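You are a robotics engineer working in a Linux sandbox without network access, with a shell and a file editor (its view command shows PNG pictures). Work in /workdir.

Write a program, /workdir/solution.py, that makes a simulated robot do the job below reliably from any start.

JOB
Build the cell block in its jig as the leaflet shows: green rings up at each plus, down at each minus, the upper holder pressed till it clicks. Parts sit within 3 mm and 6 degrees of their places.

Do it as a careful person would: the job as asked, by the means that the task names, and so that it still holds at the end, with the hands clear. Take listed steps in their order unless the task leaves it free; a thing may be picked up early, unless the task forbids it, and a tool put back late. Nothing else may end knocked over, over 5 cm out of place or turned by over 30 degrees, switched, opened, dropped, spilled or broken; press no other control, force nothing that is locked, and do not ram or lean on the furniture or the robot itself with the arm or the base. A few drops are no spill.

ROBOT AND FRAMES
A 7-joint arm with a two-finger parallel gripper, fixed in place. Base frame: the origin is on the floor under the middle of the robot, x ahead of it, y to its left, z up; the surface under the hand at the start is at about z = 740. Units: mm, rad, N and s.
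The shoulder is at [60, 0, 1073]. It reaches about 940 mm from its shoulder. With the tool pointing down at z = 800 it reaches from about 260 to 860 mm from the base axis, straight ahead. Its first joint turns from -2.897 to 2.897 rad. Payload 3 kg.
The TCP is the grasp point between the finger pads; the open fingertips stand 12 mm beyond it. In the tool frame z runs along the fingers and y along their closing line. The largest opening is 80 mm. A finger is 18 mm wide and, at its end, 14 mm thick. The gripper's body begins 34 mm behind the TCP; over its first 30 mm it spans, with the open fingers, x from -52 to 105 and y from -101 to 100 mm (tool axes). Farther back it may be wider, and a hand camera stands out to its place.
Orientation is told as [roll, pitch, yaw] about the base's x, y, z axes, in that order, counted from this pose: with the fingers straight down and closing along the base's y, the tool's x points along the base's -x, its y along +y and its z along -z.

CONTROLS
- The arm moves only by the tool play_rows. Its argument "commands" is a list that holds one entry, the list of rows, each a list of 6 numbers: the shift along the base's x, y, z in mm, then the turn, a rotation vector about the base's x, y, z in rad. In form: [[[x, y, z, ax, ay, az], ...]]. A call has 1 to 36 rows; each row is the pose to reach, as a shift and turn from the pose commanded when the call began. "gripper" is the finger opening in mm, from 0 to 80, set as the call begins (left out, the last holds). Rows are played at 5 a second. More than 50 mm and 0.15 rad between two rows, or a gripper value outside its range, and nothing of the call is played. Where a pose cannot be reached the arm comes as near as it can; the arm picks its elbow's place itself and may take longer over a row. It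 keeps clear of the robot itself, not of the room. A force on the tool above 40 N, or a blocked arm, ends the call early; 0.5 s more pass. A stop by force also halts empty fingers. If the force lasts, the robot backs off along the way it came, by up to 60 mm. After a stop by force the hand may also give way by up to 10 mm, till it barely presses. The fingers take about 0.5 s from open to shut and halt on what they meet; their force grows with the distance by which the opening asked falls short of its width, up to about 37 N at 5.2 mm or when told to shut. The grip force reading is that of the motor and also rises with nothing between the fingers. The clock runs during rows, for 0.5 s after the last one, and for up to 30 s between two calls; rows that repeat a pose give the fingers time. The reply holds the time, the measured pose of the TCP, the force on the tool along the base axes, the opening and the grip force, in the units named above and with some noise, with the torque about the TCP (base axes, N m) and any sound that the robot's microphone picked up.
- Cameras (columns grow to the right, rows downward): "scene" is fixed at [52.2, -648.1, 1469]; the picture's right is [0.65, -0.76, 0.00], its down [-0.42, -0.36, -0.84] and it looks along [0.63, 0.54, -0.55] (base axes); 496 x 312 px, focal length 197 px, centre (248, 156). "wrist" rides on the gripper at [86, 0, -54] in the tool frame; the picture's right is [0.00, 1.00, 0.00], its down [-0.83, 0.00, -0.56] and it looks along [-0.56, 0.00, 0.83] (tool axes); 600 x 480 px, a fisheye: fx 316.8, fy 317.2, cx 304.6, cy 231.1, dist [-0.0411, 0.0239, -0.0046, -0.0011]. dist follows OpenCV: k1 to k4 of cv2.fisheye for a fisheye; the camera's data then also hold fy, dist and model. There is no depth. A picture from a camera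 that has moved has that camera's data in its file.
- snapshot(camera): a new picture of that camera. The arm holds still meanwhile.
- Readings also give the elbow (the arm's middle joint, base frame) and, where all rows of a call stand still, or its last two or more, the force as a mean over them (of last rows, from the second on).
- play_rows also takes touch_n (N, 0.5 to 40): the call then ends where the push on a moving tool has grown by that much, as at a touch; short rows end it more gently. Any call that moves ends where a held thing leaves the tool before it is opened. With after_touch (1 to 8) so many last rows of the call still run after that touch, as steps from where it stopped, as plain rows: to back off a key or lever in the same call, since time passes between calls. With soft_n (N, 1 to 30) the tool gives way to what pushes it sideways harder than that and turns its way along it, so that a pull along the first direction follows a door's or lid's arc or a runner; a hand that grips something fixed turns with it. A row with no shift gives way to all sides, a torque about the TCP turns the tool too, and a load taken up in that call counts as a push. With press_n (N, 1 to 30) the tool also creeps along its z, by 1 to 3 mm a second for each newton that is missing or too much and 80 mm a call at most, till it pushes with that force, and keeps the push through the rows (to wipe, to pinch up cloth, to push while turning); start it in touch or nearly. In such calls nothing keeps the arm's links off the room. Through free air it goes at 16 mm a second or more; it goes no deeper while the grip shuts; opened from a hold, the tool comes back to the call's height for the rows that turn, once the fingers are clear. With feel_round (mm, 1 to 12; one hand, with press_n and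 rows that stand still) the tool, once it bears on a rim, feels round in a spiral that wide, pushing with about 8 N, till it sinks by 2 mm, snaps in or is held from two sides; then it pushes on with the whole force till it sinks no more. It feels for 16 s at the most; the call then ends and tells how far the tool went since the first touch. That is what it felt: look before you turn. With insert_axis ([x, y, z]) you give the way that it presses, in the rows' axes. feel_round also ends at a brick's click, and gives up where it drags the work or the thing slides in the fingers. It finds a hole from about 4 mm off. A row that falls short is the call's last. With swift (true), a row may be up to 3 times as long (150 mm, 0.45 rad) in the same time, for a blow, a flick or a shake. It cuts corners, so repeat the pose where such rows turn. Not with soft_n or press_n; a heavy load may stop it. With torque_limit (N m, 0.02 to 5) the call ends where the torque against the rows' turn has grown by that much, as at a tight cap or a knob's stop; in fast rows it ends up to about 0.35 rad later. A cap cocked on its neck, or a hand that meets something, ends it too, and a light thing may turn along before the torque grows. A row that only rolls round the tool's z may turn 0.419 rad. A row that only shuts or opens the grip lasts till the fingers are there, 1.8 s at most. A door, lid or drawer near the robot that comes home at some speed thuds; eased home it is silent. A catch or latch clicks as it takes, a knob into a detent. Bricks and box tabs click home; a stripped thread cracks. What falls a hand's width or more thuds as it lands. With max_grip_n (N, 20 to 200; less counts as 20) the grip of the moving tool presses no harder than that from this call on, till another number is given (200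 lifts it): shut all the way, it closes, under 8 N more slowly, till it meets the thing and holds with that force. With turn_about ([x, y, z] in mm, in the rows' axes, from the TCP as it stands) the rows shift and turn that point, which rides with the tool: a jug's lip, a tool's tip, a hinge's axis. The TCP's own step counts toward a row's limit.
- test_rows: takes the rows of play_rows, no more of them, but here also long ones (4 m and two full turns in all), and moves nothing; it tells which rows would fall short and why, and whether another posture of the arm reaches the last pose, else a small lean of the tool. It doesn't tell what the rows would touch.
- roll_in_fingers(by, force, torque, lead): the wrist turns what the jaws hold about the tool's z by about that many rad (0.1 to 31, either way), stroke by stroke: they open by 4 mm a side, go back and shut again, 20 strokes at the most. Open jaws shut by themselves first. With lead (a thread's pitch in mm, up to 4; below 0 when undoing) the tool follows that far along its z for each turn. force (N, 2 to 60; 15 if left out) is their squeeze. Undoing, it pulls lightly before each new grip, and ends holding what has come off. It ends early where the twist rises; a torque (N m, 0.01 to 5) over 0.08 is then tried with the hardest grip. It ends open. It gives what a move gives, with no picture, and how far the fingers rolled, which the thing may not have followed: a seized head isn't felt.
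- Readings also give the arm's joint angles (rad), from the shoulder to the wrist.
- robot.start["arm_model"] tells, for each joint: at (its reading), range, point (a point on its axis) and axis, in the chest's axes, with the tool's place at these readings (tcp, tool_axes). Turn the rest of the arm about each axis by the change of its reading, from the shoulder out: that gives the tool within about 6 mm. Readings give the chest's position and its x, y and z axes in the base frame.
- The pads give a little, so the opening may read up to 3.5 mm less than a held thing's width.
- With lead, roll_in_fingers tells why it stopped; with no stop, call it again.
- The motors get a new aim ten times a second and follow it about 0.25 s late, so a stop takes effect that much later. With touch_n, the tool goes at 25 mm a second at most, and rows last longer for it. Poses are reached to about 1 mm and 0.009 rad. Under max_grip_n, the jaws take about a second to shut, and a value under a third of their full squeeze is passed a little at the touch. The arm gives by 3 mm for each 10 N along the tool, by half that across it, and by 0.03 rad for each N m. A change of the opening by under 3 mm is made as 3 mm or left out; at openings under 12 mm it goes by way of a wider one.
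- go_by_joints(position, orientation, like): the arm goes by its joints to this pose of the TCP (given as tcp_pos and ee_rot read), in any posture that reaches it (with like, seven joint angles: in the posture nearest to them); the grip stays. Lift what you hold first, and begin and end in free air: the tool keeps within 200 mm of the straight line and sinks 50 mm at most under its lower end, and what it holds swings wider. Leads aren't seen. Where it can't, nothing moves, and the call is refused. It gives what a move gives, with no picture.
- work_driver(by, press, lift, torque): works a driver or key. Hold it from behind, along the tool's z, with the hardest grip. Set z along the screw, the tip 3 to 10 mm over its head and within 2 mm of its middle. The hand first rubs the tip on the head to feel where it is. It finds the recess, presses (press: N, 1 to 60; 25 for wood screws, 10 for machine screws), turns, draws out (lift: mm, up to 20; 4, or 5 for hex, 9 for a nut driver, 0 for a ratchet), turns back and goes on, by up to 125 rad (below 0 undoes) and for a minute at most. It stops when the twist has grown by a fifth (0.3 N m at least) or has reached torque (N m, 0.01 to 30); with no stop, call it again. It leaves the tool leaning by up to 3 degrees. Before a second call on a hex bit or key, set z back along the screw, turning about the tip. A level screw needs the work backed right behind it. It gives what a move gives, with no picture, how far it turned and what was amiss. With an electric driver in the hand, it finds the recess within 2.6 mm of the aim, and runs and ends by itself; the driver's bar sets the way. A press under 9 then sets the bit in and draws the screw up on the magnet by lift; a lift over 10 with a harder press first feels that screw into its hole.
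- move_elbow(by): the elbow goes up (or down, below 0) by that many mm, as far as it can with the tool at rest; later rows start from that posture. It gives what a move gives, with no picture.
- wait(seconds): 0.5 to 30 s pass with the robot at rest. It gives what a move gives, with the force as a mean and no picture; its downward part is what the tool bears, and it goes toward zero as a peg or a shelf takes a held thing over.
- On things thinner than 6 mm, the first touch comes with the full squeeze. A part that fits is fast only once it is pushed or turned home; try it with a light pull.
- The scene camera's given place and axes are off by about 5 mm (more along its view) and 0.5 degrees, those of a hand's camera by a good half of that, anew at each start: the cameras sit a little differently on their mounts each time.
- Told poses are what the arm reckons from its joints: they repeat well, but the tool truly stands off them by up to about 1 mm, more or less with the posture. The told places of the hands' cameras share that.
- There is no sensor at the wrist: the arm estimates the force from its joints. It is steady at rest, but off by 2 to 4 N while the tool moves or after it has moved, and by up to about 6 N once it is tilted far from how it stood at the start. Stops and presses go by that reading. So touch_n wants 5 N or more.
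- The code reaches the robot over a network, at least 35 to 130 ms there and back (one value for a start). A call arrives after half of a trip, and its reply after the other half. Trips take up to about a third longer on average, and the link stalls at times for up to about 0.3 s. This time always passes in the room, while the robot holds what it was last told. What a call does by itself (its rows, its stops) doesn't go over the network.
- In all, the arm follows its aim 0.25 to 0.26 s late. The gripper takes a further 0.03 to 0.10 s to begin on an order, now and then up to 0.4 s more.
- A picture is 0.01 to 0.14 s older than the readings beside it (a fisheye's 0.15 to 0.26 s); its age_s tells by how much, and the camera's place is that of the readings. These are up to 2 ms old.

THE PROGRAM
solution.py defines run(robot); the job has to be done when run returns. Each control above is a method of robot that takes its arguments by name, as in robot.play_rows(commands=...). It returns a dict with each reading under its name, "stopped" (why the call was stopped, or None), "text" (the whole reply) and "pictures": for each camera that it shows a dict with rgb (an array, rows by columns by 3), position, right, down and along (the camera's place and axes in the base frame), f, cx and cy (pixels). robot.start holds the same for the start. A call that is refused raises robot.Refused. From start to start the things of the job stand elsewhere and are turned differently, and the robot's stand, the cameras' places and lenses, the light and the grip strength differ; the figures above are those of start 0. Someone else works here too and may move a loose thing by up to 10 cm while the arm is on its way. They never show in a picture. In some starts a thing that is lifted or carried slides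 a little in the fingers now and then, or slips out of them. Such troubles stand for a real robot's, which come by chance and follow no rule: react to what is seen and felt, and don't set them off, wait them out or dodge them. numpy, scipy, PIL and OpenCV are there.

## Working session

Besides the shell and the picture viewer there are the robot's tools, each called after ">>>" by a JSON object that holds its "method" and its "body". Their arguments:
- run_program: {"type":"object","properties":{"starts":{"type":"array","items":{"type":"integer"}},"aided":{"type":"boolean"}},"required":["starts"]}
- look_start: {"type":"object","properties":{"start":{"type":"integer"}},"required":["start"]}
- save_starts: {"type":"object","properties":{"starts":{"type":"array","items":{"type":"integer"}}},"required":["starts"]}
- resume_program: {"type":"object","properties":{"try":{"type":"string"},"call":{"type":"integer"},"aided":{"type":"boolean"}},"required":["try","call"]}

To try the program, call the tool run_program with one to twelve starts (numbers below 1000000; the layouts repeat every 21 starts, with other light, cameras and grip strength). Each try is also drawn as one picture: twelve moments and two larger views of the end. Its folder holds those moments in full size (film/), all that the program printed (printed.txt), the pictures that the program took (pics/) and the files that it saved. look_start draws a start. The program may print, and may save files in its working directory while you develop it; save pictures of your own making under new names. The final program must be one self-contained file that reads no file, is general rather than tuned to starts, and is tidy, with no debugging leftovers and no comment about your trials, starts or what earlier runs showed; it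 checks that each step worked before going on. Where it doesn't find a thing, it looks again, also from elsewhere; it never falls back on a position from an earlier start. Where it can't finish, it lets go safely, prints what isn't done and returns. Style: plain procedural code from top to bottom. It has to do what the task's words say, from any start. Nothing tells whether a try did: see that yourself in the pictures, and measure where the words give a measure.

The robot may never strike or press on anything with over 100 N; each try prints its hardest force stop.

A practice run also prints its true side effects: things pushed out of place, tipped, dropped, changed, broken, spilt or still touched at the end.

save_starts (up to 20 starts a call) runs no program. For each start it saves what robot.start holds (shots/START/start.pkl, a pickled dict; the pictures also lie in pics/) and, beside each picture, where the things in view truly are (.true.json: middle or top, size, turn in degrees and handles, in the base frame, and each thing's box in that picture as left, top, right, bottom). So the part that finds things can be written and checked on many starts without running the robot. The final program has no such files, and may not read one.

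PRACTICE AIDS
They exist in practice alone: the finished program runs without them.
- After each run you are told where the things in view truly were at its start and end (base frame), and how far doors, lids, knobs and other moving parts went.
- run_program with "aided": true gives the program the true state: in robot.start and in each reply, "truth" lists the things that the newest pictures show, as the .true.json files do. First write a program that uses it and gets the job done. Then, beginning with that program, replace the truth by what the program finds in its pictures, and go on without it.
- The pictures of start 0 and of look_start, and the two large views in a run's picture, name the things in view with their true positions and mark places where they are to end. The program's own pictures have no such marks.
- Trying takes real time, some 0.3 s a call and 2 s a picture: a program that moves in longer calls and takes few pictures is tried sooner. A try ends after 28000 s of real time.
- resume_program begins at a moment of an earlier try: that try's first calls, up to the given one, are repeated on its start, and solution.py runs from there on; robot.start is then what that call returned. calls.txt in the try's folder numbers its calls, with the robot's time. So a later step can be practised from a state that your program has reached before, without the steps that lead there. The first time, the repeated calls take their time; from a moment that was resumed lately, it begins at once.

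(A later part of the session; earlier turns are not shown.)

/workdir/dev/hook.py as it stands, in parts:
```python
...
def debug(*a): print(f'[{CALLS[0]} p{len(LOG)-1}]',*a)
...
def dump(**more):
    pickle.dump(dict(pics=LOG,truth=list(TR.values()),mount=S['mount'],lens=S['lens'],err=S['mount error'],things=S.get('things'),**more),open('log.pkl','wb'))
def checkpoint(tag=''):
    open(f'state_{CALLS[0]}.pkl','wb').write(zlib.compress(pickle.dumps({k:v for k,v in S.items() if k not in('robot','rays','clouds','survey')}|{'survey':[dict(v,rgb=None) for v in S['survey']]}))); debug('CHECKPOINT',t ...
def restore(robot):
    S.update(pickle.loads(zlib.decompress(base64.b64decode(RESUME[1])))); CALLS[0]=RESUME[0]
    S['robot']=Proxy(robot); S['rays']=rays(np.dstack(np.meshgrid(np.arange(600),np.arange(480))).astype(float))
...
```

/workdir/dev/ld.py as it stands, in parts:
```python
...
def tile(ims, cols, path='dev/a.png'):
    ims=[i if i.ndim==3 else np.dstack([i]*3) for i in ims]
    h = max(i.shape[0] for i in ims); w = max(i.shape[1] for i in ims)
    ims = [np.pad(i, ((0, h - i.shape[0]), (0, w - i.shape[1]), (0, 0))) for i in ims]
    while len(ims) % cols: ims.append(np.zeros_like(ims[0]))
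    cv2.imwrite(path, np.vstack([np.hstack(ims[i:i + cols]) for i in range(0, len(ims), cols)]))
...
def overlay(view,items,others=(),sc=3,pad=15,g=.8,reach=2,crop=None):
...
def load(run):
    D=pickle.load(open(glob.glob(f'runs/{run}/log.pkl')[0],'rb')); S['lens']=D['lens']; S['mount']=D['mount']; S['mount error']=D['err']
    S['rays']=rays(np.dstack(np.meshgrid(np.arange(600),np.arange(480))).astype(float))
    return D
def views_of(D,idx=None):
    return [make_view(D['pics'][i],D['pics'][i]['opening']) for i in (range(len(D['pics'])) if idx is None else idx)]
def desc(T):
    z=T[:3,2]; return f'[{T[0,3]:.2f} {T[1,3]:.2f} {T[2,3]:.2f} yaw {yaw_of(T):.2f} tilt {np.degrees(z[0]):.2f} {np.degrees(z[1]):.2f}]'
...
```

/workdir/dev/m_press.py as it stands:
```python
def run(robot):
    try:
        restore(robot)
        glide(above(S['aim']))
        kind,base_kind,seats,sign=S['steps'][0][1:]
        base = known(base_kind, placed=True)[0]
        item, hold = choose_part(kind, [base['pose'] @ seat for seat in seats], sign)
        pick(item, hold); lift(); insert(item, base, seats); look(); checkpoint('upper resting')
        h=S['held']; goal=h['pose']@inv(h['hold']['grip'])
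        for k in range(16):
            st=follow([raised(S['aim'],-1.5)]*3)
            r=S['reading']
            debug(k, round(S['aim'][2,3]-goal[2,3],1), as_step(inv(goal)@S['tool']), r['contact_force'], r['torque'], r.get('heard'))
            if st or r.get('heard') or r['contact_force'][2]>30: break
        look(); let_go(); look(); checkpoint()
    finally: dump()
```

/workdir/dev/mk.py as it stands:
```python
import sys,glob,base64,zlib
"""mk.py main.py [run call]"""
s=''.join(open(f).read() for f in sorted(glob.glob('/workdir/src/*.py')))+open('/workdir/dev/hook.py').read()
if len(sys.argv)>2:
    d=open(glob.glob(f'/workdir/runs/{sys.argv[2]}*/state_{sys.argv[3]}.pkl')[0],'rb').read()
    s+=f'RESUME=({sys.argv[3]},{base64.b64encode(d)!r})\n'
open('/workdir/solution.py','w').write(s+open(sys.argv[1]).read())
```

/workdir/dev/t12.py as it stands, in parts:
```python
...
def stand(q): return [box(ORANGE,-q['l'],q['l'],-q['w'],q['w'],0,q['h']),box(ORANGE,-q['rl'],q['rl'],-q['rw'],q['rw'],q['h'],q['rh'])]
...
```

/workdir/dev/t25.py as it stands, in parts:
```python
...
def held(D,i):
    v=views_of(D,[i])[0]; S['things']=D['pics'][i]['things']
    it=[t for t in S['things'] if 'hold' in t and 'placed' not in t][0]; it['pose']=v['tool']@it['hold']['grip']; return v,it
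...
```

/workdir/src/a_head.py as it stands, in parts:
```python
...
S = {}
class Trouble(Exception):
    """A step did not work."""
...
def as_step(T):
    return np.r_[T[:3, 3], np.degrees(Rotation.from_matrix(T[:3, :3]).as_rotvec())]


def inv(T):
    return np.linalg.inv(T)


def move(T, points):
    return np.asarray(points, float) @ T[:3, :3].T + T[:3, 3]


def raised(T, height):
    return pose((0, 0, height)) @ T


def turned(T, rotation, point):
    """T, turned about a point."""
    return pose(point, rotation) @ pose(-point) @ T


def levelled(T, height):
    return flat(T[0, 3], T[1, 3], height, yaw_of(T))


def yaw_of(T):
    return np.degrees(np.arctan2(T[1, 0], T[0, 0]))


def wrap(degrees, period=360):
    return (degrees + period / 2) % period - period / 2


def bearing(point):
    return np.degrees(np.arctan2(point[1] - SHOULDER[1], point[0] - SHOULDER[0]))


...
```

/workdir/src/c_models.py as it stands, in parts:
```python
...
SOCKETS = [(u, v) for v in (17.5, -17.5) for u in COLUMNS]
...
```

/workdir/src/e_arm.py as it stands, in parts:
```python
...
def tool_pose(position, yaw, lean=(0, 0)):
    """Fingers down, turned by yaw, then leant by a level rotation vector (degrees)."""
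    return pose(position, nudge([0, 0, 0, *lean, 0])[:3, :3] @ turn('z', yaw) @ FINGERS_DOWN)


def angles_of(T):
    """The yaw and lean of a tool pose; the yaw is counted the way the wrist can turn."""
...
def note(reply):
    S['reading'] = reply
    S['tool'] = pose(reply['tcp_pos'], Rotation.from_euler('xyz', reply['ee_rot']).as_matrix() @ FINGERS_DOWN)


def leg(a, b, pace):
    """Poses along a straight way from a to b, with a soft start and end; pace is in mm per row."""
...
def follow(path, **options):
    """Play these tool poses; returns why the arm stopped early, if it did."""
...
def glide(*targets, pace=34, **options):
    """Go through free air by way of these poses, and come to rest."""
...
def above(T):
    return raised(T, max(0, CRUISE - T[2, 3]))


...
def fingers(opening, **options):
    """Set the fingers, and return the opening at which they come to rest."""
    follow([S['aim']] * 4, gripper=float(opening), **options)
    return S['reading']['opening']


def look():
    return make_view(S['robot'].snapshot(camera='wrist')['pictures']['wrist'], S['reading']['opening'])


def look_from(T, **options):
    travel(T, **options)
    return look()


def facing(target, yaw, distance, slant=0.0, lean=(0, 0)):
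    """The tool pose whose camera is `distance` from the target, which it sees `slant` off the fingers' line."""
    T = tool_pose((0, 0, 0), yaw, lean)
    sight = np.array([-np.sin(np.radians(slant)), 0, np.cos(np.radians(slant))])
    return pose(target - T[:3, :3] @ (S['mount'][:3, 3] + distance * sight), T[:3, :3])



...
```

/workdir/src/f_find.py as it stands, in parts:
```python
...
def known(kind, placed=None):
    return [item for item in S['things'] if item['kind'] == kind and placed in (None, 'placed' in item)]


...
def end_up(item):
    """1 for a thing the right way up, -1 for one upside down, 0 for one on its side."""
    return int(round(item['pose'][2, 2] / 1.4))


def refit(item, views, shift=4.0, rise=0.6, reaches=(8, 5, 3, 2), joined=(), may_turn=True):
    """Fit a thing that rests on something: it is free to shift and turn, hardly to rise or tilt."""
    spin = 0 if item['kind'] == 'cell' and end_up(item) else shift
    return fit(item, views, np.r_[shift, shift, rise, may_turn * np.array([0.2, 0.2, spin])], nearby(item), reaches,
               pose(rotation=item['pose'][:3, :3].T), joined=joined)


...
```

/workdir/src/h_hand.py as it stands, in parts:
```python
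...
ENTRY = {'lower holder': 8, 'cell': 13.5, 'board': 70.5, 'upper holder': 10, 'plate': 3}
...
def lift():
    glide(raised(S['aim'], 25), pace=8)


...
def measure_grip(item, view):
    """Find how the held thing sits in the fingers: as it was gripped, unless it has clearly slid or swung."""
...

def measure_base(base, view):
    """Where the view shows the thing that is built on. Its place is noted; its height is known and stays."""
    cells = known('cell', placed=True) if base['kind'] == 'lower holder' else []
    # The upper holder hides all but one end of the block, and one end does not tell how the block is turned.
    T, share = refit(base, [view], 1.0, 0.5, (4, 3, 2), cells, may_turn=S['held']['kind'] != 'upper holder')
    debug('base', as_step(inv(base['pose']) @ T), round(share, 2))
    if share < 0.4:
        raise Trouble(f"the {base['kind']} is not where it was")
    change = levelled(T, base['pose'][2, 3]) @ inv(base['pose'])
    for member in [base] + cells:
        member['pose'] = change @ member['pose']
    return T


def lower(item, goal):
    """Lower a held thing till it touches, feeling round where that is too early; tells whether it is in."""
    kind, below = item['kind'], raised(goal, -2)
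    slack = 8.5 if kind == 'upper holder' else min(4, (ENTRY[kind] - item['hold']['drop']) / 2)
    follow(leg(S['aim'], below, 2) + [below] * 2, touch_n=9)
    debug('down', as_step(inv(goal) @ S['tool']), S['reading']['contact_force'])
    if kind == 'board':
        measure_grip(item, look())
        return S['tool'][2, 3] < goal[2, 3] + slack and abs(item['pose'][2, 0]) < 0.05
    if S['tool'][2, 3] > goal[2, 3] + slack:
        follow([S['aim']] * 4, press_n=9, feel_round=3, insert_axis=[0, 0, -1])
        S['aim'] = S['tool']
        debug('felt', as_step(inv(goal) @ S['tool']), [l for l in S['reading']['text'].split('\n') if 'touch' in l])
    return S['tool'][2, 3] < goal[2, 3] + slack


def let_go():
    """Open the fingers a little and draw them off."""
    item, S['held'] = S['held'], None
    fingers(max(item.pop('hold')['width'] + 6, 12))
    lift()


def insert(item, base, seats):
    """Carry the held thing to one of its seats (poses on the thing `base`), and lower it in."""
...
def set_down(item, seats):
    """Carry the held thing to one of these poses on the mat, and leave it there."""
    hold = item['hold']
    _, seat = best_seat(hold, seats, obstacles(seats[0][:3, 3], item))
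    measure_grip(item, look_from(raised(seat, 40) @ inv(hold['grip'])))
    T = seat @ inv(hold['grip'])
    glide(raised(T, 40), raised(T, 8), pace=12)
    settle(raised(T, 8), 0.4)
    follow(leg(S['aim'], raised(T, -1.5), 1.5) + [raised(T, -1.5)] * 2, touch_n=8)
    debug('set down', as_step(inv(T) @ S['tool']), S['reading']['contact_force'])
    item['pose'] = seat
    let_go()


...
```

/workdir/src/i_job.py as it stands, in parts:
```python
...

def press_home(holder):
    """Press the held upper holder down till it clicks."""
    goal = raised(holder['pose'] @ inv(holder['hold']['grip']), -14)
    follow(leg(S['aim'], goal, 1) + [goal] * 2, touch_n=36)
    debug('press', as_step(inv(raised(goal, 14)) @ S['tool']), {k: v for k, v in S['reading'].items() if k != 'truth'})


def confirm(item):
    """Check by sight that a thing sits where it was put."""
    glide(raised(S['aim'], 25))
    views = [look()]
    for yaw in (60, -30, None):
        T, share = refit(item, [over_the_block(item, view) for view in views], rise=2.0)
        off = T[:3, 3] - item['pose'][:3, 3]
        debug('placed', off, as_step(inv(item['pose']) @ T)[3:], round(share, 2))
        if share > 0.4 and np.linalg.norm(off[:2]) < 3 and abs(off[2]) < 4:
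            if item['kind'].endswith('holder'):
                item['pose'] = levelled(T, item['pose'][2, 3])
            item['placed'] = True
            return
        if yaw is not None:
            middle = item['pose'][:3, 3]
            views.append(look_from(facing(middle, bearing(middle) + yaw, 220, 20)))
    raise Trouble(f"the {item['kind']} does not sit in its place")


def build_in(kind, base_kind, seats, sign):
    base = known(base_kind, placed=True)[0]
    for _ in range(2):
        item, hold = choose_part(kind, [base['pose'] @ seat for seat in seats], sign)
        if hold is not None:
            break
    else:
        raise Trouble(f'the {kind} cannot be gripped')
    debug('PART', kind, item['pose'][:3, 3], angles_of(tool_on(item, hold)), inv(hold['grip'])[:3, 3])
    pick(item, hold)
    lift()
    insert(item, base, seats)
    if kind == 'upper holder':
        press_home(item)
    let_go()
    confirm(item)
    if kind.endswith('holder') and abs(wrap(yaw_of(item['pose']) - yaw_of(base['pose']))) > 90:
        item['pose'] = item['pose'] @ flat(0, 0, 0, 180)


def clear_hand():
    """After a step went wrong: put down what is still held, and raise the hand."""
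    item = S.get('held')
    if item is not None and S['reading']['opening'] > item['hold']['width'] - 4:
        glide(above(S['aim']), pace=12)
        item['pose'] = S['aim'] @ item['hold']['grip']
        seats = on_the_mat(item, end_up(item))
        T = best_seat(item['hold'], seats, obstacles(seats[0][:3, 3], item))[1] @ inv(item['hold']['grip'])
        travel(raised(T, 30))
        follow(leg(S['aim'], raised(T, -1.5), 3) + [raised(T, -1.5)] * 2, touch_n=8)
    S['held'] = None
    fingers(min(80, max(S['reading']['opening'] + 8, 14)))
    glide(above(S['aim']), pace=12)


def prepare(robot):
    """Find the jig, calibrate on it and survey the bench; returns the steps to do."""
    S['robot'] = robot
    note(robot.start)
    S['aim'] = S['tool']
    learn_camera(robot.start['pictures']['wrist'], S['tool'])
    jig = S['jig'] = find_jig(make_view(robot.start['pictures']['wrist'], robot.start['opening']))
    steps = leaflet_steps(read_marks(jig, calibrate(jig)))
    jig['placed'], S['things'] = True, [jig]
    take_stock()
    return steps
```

>>> {"method": "resume_program", "body": {"try": "013_start16", "call": 324}}

```text
start 16: the program crashed; ended at 662 s after 11 calls; force stops 0; side effects: wj upper is still touched; picture: runs/015_start16/film.png
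truly, at the start (base frame, mm): black lower holder middle [729.0, 205.0, 776.0], turned 70.0 degrees; green sensing board middle [719.0, 525.0, 781.0], turned 3.0 degrees; banded cell middle [846.0, -150.0, 775.0], turned -70.0 degrees; banded cell middle [540.0, -213.0, 775.0], turned 101.0 degrees; banded cell middle [711.0, -264.0, 781.0], turned 116.0 degrees; banded cell middle [665.0, -266.0, 781.0], turned 69.0 degrees; banded cell middle [779.0, -136.0, 775.0], turned 82.0 degrees; banded cell middle [623.0, 267.0, 775.0], turned 136.0 degrees; banded cell middle [662.0, -174.0, 781.0], turned -119.0 degrees; banded cell middle [739.0, 339.0, 781.0], turned -160.0 degrees; banded cell middle [807.0, 439.0, 775.0], turned 57.0 degrees; banded cell middle [553.0, 378.0, 775.0], turned -70.0 degrees; banded cell middle [688.0, 379.0, 781.0], turned 59.0 degrees; banded cell middle [727.0, 430.0, 781.0], turned 12.0 degrees; tabbed nickel plate middle [651.0, -400.0, 750.0], turned -165.0 degrees; tabbed nickel plate middle [912.0, -197.0, 750.0], turned 85.0 degrees
truly, at the end (base frame, mm): black lower holder middle [595.0, 101.0, 786.0], turned 90.0 degrees; banded cell middle [613.0, 113.0, 787.0], turned -38.0 degrees; banded cell middle [578.0, 64.0, 787.0], turned 131.0 degrees; banded cell middle [578.0, 138.0, 787.0], turned -146.0 degrees; banded cell middle [613.0, 63.0, 787.0], turned 112.0 degrees; banded cell middle [578.0, 162.0, 787.0], turned 108.0 degrees; banded cell middle [577.0, 39.0, 787.0], turned 169.0 degrees; banded cell middle [614.0, 162.0, 787.0], turned -19.0 degrees; banded cell middle [578.0, 113.0, 787.0], turned -117.0 degrees; banded cell middle [612.0, 39.0, 787.0], turned 87.0 degrees; banded cell middle [613.0, 137.0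, 787.0], turned 42.0 degrees; tabbed nickel plate middle [651.0, -400.0, 750.0], turned -165.0 degrees; tabbed nickel plate middle [912.0, -197.0, 750.0], turned 85.0 degrees; tabbed nickel plate middle [888.0, -294.0, 750.0], turned 84.0 degrees; blue upper holder middle [596.0, 102.0, 856.0], turned -91.0 degrees; yellow cell caddy middle [686.0, -219.0, 752.0], turned -88.0 degrees
[327 p0] locate upper holder [-0.66 -0.37  1.34] 0.95
[329 p1] locate upper holder [ 0.78  0.44 -0.71] 0.82
[332 p1] pick upper holder [-0.29  0.73 -0.32  0.2   0.29  0.2 ] width 59.7 40.3
[335 p2] grip [ 0.15  1.73  0.49 -0.13  0.33 -0.03] [0.92, 0.87, 0.8, 0.8, 0.81, 0.81, 0.81, 0.8, 0.81, 0.8, -0.0]
[335 p2] base [ 0.08  0.86 -0.95 -0.    0.   -0.  ] 0.24
Traceback (most recent call last):
  File "solution.py", line 1245, in run
    pick(item, hold); lift(); insert(item, base, seats); look(); checkpoint('upper resting')
                              ~~~~~~^^^^^^^^^^^^^^^^^^^
  File "solution.py", line 993, in insert
    T = measure_base(base, view) @ seat @ inv(hold['grip'])
        ~~~~~~~~~~~~^^^^^^^^^^^^
  File "solution.py", line 954, in measure_base
    raise Trouble(f"the {base['kind']} is not where it was")
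<run_path>.Trouble: the lower holder is not where it was
```

```bash
cd /workdir && cat > dev/t28.py <<'E'
exec(open('/workdir/dev/ld.py').read())
exec(open('dev/t25.py').read().split("if __name__")[0])
ims=[]
for run,idx in (('013_start16',(4,5,6,9,10)),('015_start16',(2,))):
  D=load(run)
  for i in idx:
    v=views_of(D,[i])[0]; S['things']=D['pics'][i]['things']
    if i not in (6,): 
        v,it=held(D,i)
        if it['kind']!='board' or i==4: measure_grip(it,v)
    b=known('lower holder')[0]; j=known('jig')[0]
    T,sh=refit(b,[v],1.0,0.5,(6,4,3,2),known('cell'))
    T2,sh2=refit(b,[v],1.0,0.5,(6,4,3,2))
    Tj,shj=refit(j,[v],1.0,0.5,(6,4,3,2))
    print(run,i,'tool',desc(v['tool']),'\n  stored',desc(b['pose']),'\n  fit',desc(T),round(sh,2),'\n  bare',desc(T2),round(sh2,2),'\n  jig',desc(j['pose']),desc(Tj),round(shj,2))
    if i in (9,2): ims.append(overlay(v,[b,j]+known('cell'),S['things'],sc=5,crop=(150,0,450,140)))
tile(ims,1)
E
python dev/t28.py
```

```text
grip [-0.03  1.28 -0.11  0.01 -0.06 -0.26] [0.9, 0.89, 0.75, 0.75, 0.8, 0.78, 0.47, 0.64, 0.77, 0.72, 0.75]
013_start16 4 tool [596.50 101.92 912.60 yaw -89.72 tilt -1.10 -21.76] 
  stored [595.34 100.86 750.31 yaw -90.25 tilt 0.02 0.23] 
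  fit [595.34 101.37 749.84 yaw -90.48 tilt 0.10 0.18] 0.68 
  bare [595.76 100.75 750.30 yaw -90.39 tilt -0.09 0.06] 0.69 
  jig [594.80 100.62 748.41 yaw -89.89 tilt -0.01 0.06] [595.03 100.42 748.70 yaw -89.90 tilt -0.03 0.13] 0.96
013_start16 5 tool [597.18 102.14 837.00 yaw -90.61 tilt -0.93 -21.93] 
  stored [595.33 101.36 750.31 yaw -90.47 tilt 0.00 0.00] 
  fit [595.25 100.88 750.29 yaw -90.15 tilt -0.02 0.30] 0.48 
  bare [595.56 100.93 750.35 yaw -90.38 tilt 0.04 -0.04] 0.86 
  jig [594.80 100.62 748.41 yaw -89.89 tilt -0.01 0.06] [595.00 100.57 748.24 yaw -89.91 tilt 0.07 0.12] 0.97
013_start16 6 tool [597.46 102.63 885.79 yaw -90.59 tilt -1.03 -21.94] 
  stored [595.33 101.36 750.31 yaw -90.47 tilt 0.00 0.00] 
  fit [595.08 101.33 750.03 yaw -90.41 tilt 0.03 0.15] 0.6 
  bare [595.69 100.75 749.98 yaw -90.71 tilt 0.04 -0.05] 0.66 
  jig [594.80 100.62 748.41 yaw -89.89 tilt -0.01 0.06] [594.76 100.44 748.50 yaw -89.95 tilt 0.02 0.14] 0.98
grip [ 0.31  1.07  0.55 -0.08  0.33 -0.02] [0.96, 0.9, 0.84, 0.84, 0.84, 0.84, 0.84, 0.81, 0.84, 0.84, 0.09]
013_start16 9 tool [596.14 102.00 863.43 yaw -90.70 tilt 0.31 -0.52] 
  stored [595.33 101.36 750.31 yaw -90.47 tilt 0.00 0.00] 
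  fit [593.42 100.94 749.56 yaw -88.83 tilt -0.17 0.17] 0.83 
  bare [594.98 100.96 750.57 yaw -89.95 tilt -0.00 0.06] 0.9 
  jig [594.80 100.62 748.41 yaw -89.89 tilt -0.01 0.06] [595.11 99.99 748.44 yaw -90.05 tilt -0.11 0.18] 0.89
grip [ 0.18  0.02  0.08  0.   -0.5   0.02] [0.92, 0.88, 0.82, 0.82, 0.82, 0.82, 0.12, 0.79, 0.82, 0.82, 0.02]
013_start16 10 tool [595.68 101.10 836.49 yaw -88.90 tilt 0.58 -0.00] 
  stored [593.41 100.94 750.31 yaw -88.83 tilt 0.00 0.00] 
  fit [594.33 101.39 750.40 yaw -89.16 tilt -0.15 0.28] 0.58 
  bare [595.32 101.01 750.70 yaw -89.88 tilt 0.01 0.08] 0.83 
  jig [594.80 100.62 748.41 yaw -89.89 tilt -0.01 0.06] [595.16 100.05 748.30 yaw -90.05 tilt -0.07 0.17] 0.83
grip [ 0.15  1.73  0.49 -0.13  0.33 -0.03] [0.92, 0.87, 0.8, 0.8, 0.81, 0.81, 0.81, 0.8, 0.81, 0.8, -0.0]
015_start16 2 tool [595.58 101.87 862.78 yaw 89.22 tilt -0.38 0.69] 
  stored [595.33 101.36 750.31 yaw -90.47 tilt 0.00 0.00] 
  fit [596.52 100.92 749.53 yaw -89.96 tilt 0.11 0.74] 0.38 
  bare [595.66 101.01 750.44 yaw -89.91 tilt 0.00 -0.03] 0.64 
  jig [594.80 100.62 748.41 yaw -89.89 tilt -0.01 0.06] [595.63 100.62 748.51 yaw -89.65 tilt -0.08 0.05] 0.78
```

View /workdir/dev/a.png

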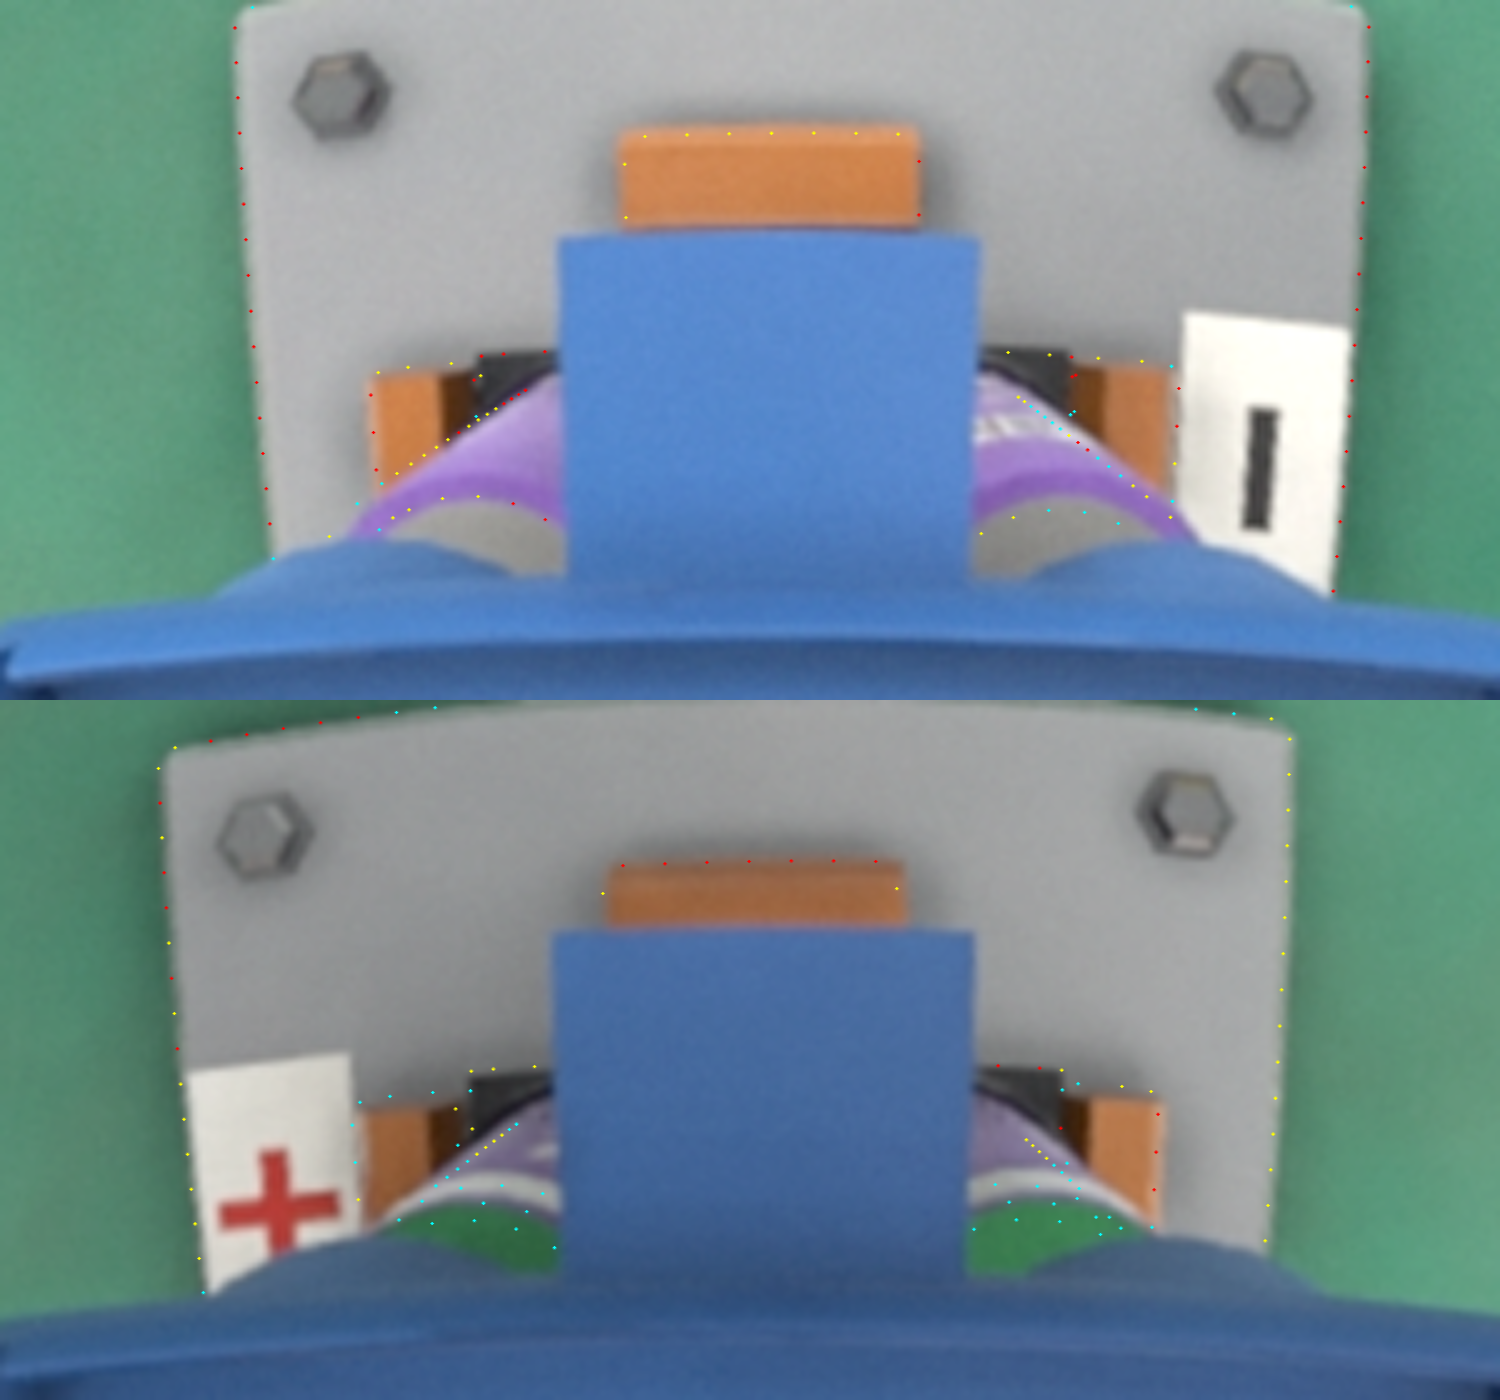

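```bash
cd /workdir && python - <<'E'
p='src/h_hand.py'; s=open(p).read()
a=s.index('def measure_base'); b=s.index('def lower(')
s=s[:a]+'''def measure_base(base, view):
    """Where this view shows the thing that is built on.

    The arm is off by up to a millimetre, differently in each posture; the fixed jig tells by how much.
    """
    jig = S['jig']
    T, share = refit(jig, [view], 1.0, 0.3, (5, 3, 2), may_turn=False)
    drift = T @ inv(jig['pose']) if share > 0.4 else np.eye(4)
    debug('drift', drift[:3, 3], round(share, 2))
    if base is jig or (S.get('held') and S['held']['kind'] == 'upper holder'):
        return drift @ base['pose']
    cells = known('cell', placed=True) if base['kind'] == 'lower holder' else []
    T, share = refit(base, [view], 1.0, 0.5, (4, 3, 2), cells)
    debug('base', as_step(inv(drift @ base['pose']) @ T), round(share, 2))
    if share < 0.4:
        raise Trouble(f"the {base['kind']} is not where it was")
    change = levelled(inv(drift) @ T, base['pose'][2, 3]) @ inv(base['pose'])
    for member in [base] + cells:
        member['pose'] = change @ member['pose']
    return T


'''+s[b:]
open(p,'w').write(s)
p='src/i_job.py'; s=open(p).read()
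s=s.replace('''def build_in(kind''','''def inspect_block(holder):
    """Look straight down on the block, and measure where its cells stand."""
    middle = move(holder['pose'], (0, 0, 72))
    yaw = bearing(middle) + 30 + wrap(yaw_of(holder['pose']) - bearing(middle) - 30, 180)
    measure_base(holder, look_from(facing(middle, yaw, 170, 10), gripper=80.0))


def build_in(kind''')
s=s.replace('''    base = known(base_kind, placed=True)[0]
''','''    base = known(base_kind, placed=True)[0]
    if kind == 'upper holder':
        inspect_block(base)
''')
open(p,'w').write(s)
E
sed -i 's/^        item, hold = choose_part/        inspect_block(base); debug(desc(base["pose"]), desc(S["jig"]["pose"]))\n&/' dev/m_press.py
cat >> dev/hook.py <<'E'
def desc(T):
    z=T[:3,2]; return f'[{T[0,3]:.2f} {T[1,3]:.2f} {T[2,3]:.2f} yaw {yaw_of(T):.2f} tilt {np.degrees(z[0]):.2f} {np.degrees(z[1]):.2f}]'
E
python dev/mk.py dev/m_press.py 013_start16 324
```

```text
(no output)
```

>>> {"method": "resume_program", "body": {"try": "013_start16", "call": 324}}

```text
start 16: the program ran to its end; ended at 744 s after 57 calls; force stops 0; side effects: none; picture: runs/016_start16/film.png
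truly, at the start (base frame, mm): black lower holder middle [729.0, 205.0, 776.0], turned 70.0 degrees; green sensing board middle [719.0, 525.0, 781.0], turned 3.0 degrees; banded cell middle [846.0, -150.0, 775.0], turned -70.0 degrees; banded cell middle [540.0, -213.0, 775.0], turned 101.0 degrees; banded cell middle [711.0, -264.0, 781.0], turned 116.0 degrees; banded cell middle [665.0, -266.0, 781.0], turned 69.0 degrees; banded cell middle [779.0, -136.0, 775.0], turned 82.0 degrees; banded cell middle [623.0, 267.0, 775.0], turned 136.0 degrees; banded cell middle [662.0, -174.0, 781.0], turned -119.0 degrees; banded cell middle [739.0, 339.0, 781.0], turned -160.0 degrees; banded cell middle [807.0, 439.0, 775.0], turned 57.0 degrees; banded cell middle [553.0, 378.0, 775.0], turned -70.0 degrees; banded cell middle [688.0, 379.0, 781.0], turned 59.0 degrees; banded cell middle [727.0, 430.0, 781.0], turned 12.0 degrees; tabbed nickel plate middle [651.0, -400.0, 750.0], turned -165.0 degrees; tabbed nickel plate middle [912.0, -197.0, 750.0], turned 85.0 degrees
truly, at the end (base frame, mm): black lower holder middle [596.0, 101.0, 786.0], turned 90.0 degrees; banded cell middle [614.0, 113.0, 788.0], turned -38.0 degrees; banded cell middle [579.0, 64.0, 788.0], turned 131.0 degrees; banded cell middle [579.0, 138.0, 788.0], turned -146.0 degrees; banded cell middle [579.0, 88.0, 788.0], turned 56.0 degrees; banded cell middle [614.0, 64.0, 788.0], turned 113.0 degrees; banded cell middle [579.0, 162.0, 788.0], turned 105.0 degrees; banded cell middle [578.0, 39.0, 788.0], turned 168.0 degrees; banded cell middle [614.0, 88.0, 788.0], turned -127.0 degrees; banded cell middle [614.0, 162.0, 788.0], turned -16.0 degrees; banded cell middle [579.0, 113.0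, 788.0], turned -120.0 degrees; banded cell middle [614.0, 39.0, 788.0], turned 84.0 degrees; banded cell middle [614.0, 137.0, 788.0], turned 42.0 degrees; tabbed nickel plate middle [651.0, -400.0, 750.0], turned -165.0 degrees; tabbed nickel plate middle [912.0, -197.0, 750.0], turned 85.0 degrees; tabbed nickel plate middle [888.0, -294.0, 750.0], turned 84.0 degrees
0.09  0.12] 0.72
[327 p0] [595.02 102.26 750.31 yaw -90.35 tilt 0.00 0.00] [594.80 100.62 748.41 yaw -89.89 tilt -0.01 0.06]
[329 p1] locate upper holder [-0.49 -0.37  1.34] 0.98
[331 p2] locate upper holder [ 0.65  0.6  -0.36] 0.84
[336 p2] pick upper holder [-0.01  0.14 -0.46  0.03  0.18  0.12] width 59.7 40.3
[339 p3] grip [-0.01  1.12  1.07 -0.11  0.23 -0.09] [0.94, 0.88, 0.82, 0.82, 0.82, 0.82, 0.82, -0.12, 0.82, 0.82, 0.34]
[339 p3] drift [0.1  0.78 0.26] 0.85
[345 p3] settled [ 0.02 -0.3   0.01 -0.1  -0.08  0.18] [-0.5, -1.7, 0.5]
[346 p3] down [-0.46 -0.53 -8.59  0.01  0.21  0.35] [-1.5, -0.8, 2.0]
[347 p3] felt [ 8.36  1.78 -8.59  0.59 -0.09 -0.34] ['the tool went since the first touch: [-2.5, -9.0, 0.2]']
[349 p4] grip [-0.02  0.04  0.08  0.07  0.25 -0.02] [0.94, 0.87, 0.81, 0.81, 0.81, 0.81, 0.81, 0.81, 0.81, 0.81, -0.12]
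[349 p4] drift [ 0.03 -0.31  0.05] 0.8
[355 p4] settled [-0.18  0.27  0.26  0.26  0.28 -0.24] [-2.0, -1.4, 0.3]
[356 p4] down [-0.21 -0.05 -8.54  0.26  0.28 -0.24] [-0.4, -1.4, 0.1]
[357 p4] felt [-2.31 -0.03 -8.63  0.08  0.16 -1.39] ['the tool went since the first touch: [-0.3, 2.0, -0.1]']
[359 p5] grip [-0.05  0.02 -0.08  0.02  0.51  0.01] [0.9, 0.84, 0.78, 0.78, 0.78, 0.78, 0.78, 0.78, 0.78, 0.78, -0.12]
[359 p5] drift [ 0.22 -0.12  0.17] 0.9
[365 p5] settled [-0.14  0.58 -0.5  -0.01 -0.35 -0.28] [-0.2, 0.3, -0.2]
[366 p5] down [ 1.77 -0.06 -7.42 -0.01 -0.41 -0.28] [-2.1, -5.7, 2.7]
[367 p6] CHECKPOINT upper resting
[368 p6] 0 6.1 [ 1.99 -0.38 -6.59 -0.01 -0.64 -0.17] [-2.2, -6.9, 4.0] [0.62, -0.42, 0.12] None
[369 p6] 1 4.6 [ 1.89 -0.88 -6.09 -0.01 -0.76 -0.28] [-3.8, -6.9, 5.6] [0.56, -0.56, 0.09] None
[370 p6] 2 3.1 [ 1.91 -0.58 -5.39  0.05 -0.53 -0.17] [-1.6, -8.4, 5.7] [0.55, -0.47, 0.15] None
[371 p6] 3 1.6 [ 2.01 -0.58 -4.99  0.16 -0.53 -0.17] [-1.8, -8.3, 8.7] [0.57, -0.43, 0.18] None
[372 p6] 4 0.1 [ 2.02 -0.87 -3.99  0.16 -0.53 -0.17] [-2.2, -6.7, 12.6] [0.42, -0.35, 0.33] None
[373 p6] 5 -1.4 [ 1.92 -1.07 -3.69  0.17 -0.3  -0.05] [-3.5, -7.8, 15.6] [0.29, -0.26, 0.26] None
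[374 p6] 6 -2.9 [ 1.92 -1.07 -3.69  0.17 -0.3  -0.05] [-3.1, -6.3, 18.0] [0.29, -0.25, 0.25] None
[375 p6] 7 -4.4 [ 1.83 -1.07 -3.09  0.17  0.16 -0.05] [-4.4, -6.8, 22.5] [0.14, -0.21, 0.14] None
[376 p6] 8 -5.9 [ 1.83 -1.07 -3.09  0.17  0.1  -0.05] [-5.2, -6.9, 24.0] [0.14, -0.21, 0.11] None
[377 p6] >> None {'heard': 'snap'} 
[377 p6] 9 -7.4 [ 1.78 -1.06  1.31  0.17  0.28 -0.17] [-3.9, -6.4, 18.0] [0.29, -0.2, 0.19] snap
[381 p8] CHECKPOINT
```

```bash
cd /workdir && head -5 runs/016_start16/printed.txt; cat > dev/t28.py <<'E'
exec(open('/workdir/dev/ld.py').read())
D=load('016_start16')
v=views_of(D,[0])[0]; S['things']=D['pics'][0]['things']; S['jig']=j=known('jig')[0]
b=known('lower holder')[0]
print(desc(v['tool']))
ims=[overlay(v,[b,j]+known('cell'),S['things'],sc=3.5,crop=(190,0,420,340))]
for name,T in (('joined',refit(b,[v],1.0,0.5,(6,4,3,2),known('cell'))),('bare',refit(b,[v],1.0,0.5,(6,4,3,2))),('jig',refit(j,[v],1.0,0.5,(6,4,3,2))),('jig fixed',refit(j,[v],1.0,0.3,(5,3,2),may_turn=False))): print(name,desc(T[0]),T[1])
for c in known('cell'):
    T,sh=refit(c,[v],2.0,0.3,(5,3,2)); print(move(inv(j['pose']),T[:3,3]),end_up(c),round(sh,2))
v=views_of(D,[8])[0]
ims.append(overlay(v,[j],S['things'],sc=2.5,crop=(100,0,500,480)))
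tile(ims,2)
E
python dev/t28.py
```

```text
[327 p0] drift [ 0.56 -0.92  0.05] 0.89
[327 p0] base [-0.89 -0.31  0.38 -0.01  0.09  0.12] 0.72
[327 p0] [595.02 102.26 750.31 yaw -90.35 tilt 0.00 0.00] [594.80 100.62 748.41 yaw -89.89 tilt -0.01 0.06]
[329 p1] locate upper holder [-0.49 -0.37  1.34] 0.98
[331 p2] locate upper holder [ 0.65  0.6  -0.36] 0.84
[597.72 158.38 937.30 yaw -90.63 tilt -0.03 -0.33]
joined [595.58 101.34 750.73 yaw -90.35 tilt -0.00 -0.09] 0.7151979565772669
bare [595.61 100.91 749.95 yaw -89.95 tilt 0.19 0.02] 0.6111111111111112
jig [595.33 99.69 748.47 yaw -89.86 tilt -0.16 0.03] 0.8992805755395683
jig fixed [595.36 99.71 748.45 yaw -89.89 tilt -0.01 0.06] 0.8920863309352518
[ 36.9  -16.93  38.87] 1 0.78
[-12.33 -16.84  38.78] 1 0.73
[-12.28  18.49  39.19] 1 0.74
[-61.31  19.05  39.17] 1 0.69
[37.03 18.52 38.86] 1 0.79
[-61.66 -16.39  38.78] 1 0.73
[-36.54  18.93  39.29] -1 0.73
[61.3  18.26 38.86] -1 0.73
[-36.88 -16.65  38.9 ] -1 0.76
[12.47 18.54 39.77] -1 0.8
[ 60.71 -17.25  38.74] -1 0.71
[ 12.41 -16.56  38.84] -1 0.78
```

View /workdir/dev/a.png

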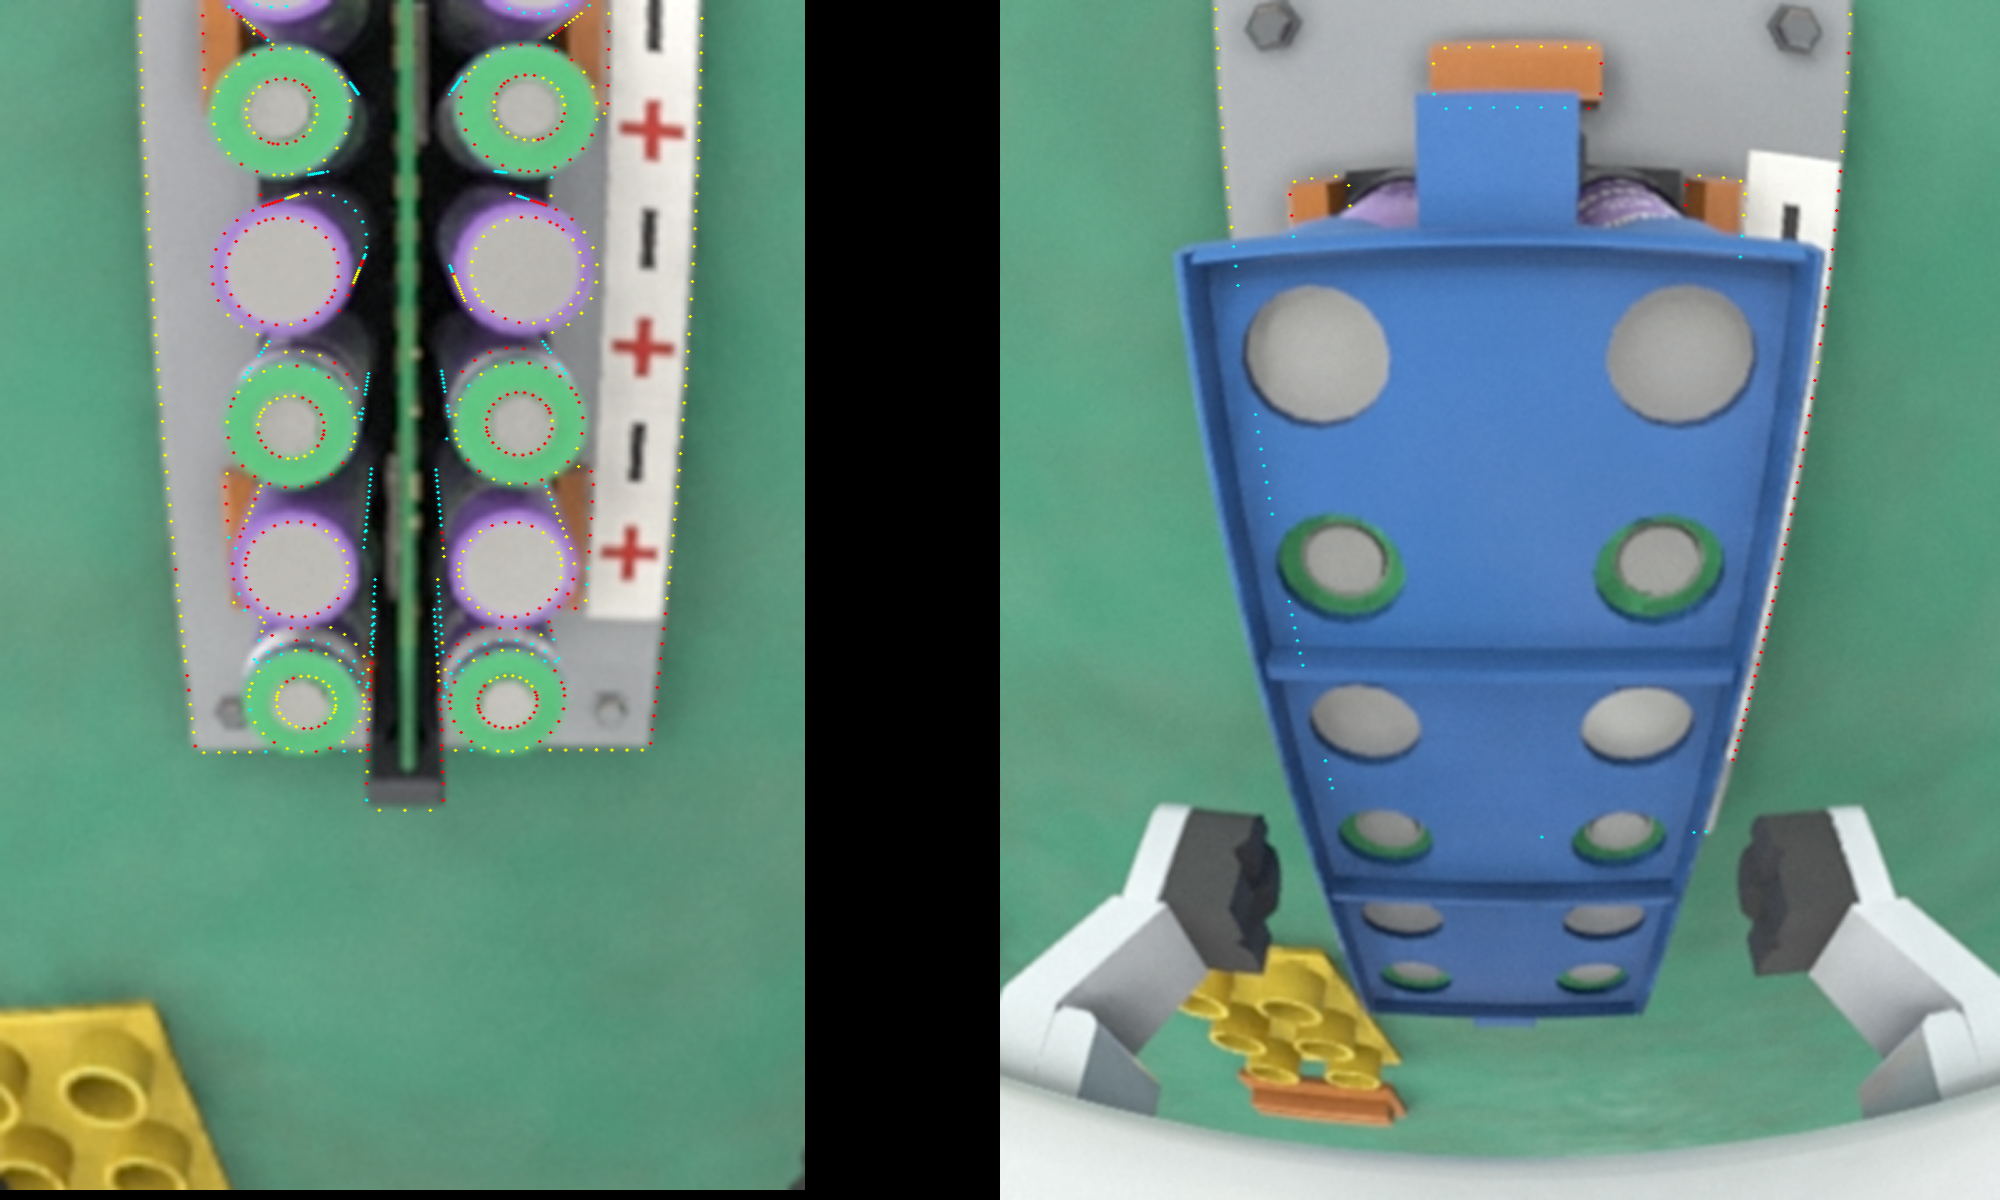

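```bash
cd /workdir && python - <<'E'
p='src/h_hand.py'; s=open(p).read()
a=s.index('def measure_base'); b=s.index('def let_go(')
s=s[:a]+'''def measure_base(base, view):
    """Where the view shows the thing that is built on. Its place is noted; its height is known and stays."""
    cells = known('cell', placed=True) if base['kind'] == 'lower holder' else []
    # The upper holder hides all but one end of the block and the jig, which does not tell how they are turned.
    hidden = S['held'] is not None and S['held']['kind'] == 'upper holder'
    T, share = refit(base, [view], 1.0, 0.5, (4, 3, 2), cells + [S['jig']] * hidden, may_turn=not hidden)
    debug('base', as_step(inv(base['pose']) @ T), round(share, 2))
    if share < 0.3:
        raise Trouble(f"the {base['kind']} is not where it was")
    if not hidden:
        change = levelled(T, base['pose'][2, 3]) @ inv(base['pose'])
        for member in [base] + cells:
            member['pose'] = change @ member['pose']
    return T


def push_down(goal, force, pace=2):
    """Go down toward a pose until the push reaches this force; returns the height that is left."""
    follow(leg(S['aim'], goal, pace) + [goal] * 2, touch_n=force)
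    return S['tool'][2, 3] - goal[2, 3]


def lower(item, goal):
    """Lower a held thing into its seat; tells whether it is in."""
    kind = item['kind']
    if kind == 'upper holder':
        left = push_down(raised(goal, -2), 14) - 2
        debug('down', as_step(inv(goal) @ S['tool']), S['reading']['contact_force'])
        return left < 7
    slack = min(4, (ENTRY[kind] - item['hold']['drop']) / 2)
    left = push_down(raised(goal, -2), 9) - 2
    debug('down', as_step(inv(goal) @ S['tool']), S['reading']['contact_force'])
    if kind == 'board':
        measure_grip(item, look())
        return left < slack and abs(item['pose'][2, 0]) < 0.05
    if left > slack:
        follow([S['aim']] * 4, press_n=9, feel_round=3, insert_axis=[0, 0, -1])
        S['aim'] = S['tool']
        debug('felt', as_step(inv(goal) @ S['tool']), [l for l in S['reading']['text'].split('\\n') if 'touch' in l])
    return S['tool'][2, 3] < goal[2, 3] + slack


'''+s[b:]
s=s.replace("    follow(leg(S['aim'], raised(T, -1.5), 1.5) + [raised(T, -1.5)] * 2, touch_n=8)\n","    push_down(raised(T, -1.5), 8, 1.5)\n")
open(p,'w').write(s)
p='src/i_job.py'; s=open(p).read()
s=s.replace('''    measure_base(holder, look_from(facing(middle, yaw, 170, 10), gripper=80.0))
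''','''    view = look_from(facing(middle, yaw, 170, 25), gripper=80.0)
    measure_base(holder, view)
    S['jig']['pose'], _ = refit(S['jig'], [view], 1.0, 0.3, (5, 3, 2), may_turn=False)
''')
a=s.index('def press_home'); b=s.index('def confirm')
s=s[:a]+'''def press_home(holder):
    """Press on the middle of the upper holder with the shut fingers, harder each time, till it clicks."""
    T = tool_pose(move(holder['pose'], (0, 0, 23.7)), angles_of(S['aim'])[0])
    for force, pace in ((20, 2), (32, 2), (38, 4), (None, None)):
        if S['heard'] & {'snap', 'click'}:
            return
        if force is None:
            raise Trouble('the upper holder did not click')
        glide(raised(T, 25))
        fingers(0)
        glide(raised(T, 10), pace=8, touch_n=12)
        push_down(raised(T, -18), force, pace)
        debug('press', force, as_step(inv(T) @ S['tool']), S['reading']['contact_force'], S['heard'])
        lift()


'''+s[b:]
s=s.replace('''    insert(item, base, seats)
    if kind == 'upper holder':
        press_home(item)
    let_go()
''','''    S['heard'] = set()
    insert(item, base, seats)
    let_go()
    if kind == 'upper holder':
        press_home(item)
''')
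s=s.replace("    S['robot'] = robot\n","    S.update(robot=robot, held=None, heard=set())\n")
s=s.replace("        follow(leg(S['aim'], raised(T, -1.5), 3) + [raised(T, -1.5)] * 2, touch_n=8)\n","        push_down(raised(T, -1.5), 8, 3)\n")
open(p,'w').write(s)
p='src/e_arm.py'; s=open(p).read()
s=s.replace("    S['reading'] = reply\n","    S['reading'] = reply\n    S['heard'] |= set(str(reply.get('heard')).replace(',', ' ').split())\n")
open(p,'w').write(s)
E
cat > dev/m_press.py <<'E'
def run(robot):
    try:
        restore(robot); S['heard']=set()
        b=known('lower holder')[0]
        for c in known('cell'):
            p=move(inv(b['pose']),c['pose'][:3,3]); u,v=min(SOCKETS,key=lambda s:np.hypot(*(p[:2]-s))); c['pose'][:3,3]=move(b['pose'],(u,v,36.9))
        fails=0
        while S['steps'] and fails<1:
            try:
                debug('STEP',S['steps'][0][0]); build_in(*S['steps'][0][1:]); S['steps'].pop(0); fails=0; checkpoint()
            except Trouble as t:
                debug('TROUBLE',t); fails+=1; look()
        glide(above(S['aim']))
    finally: dump()
E
python dev/mk.py dev/m_press.py 013_start16 324
```

```text
(no output)
```

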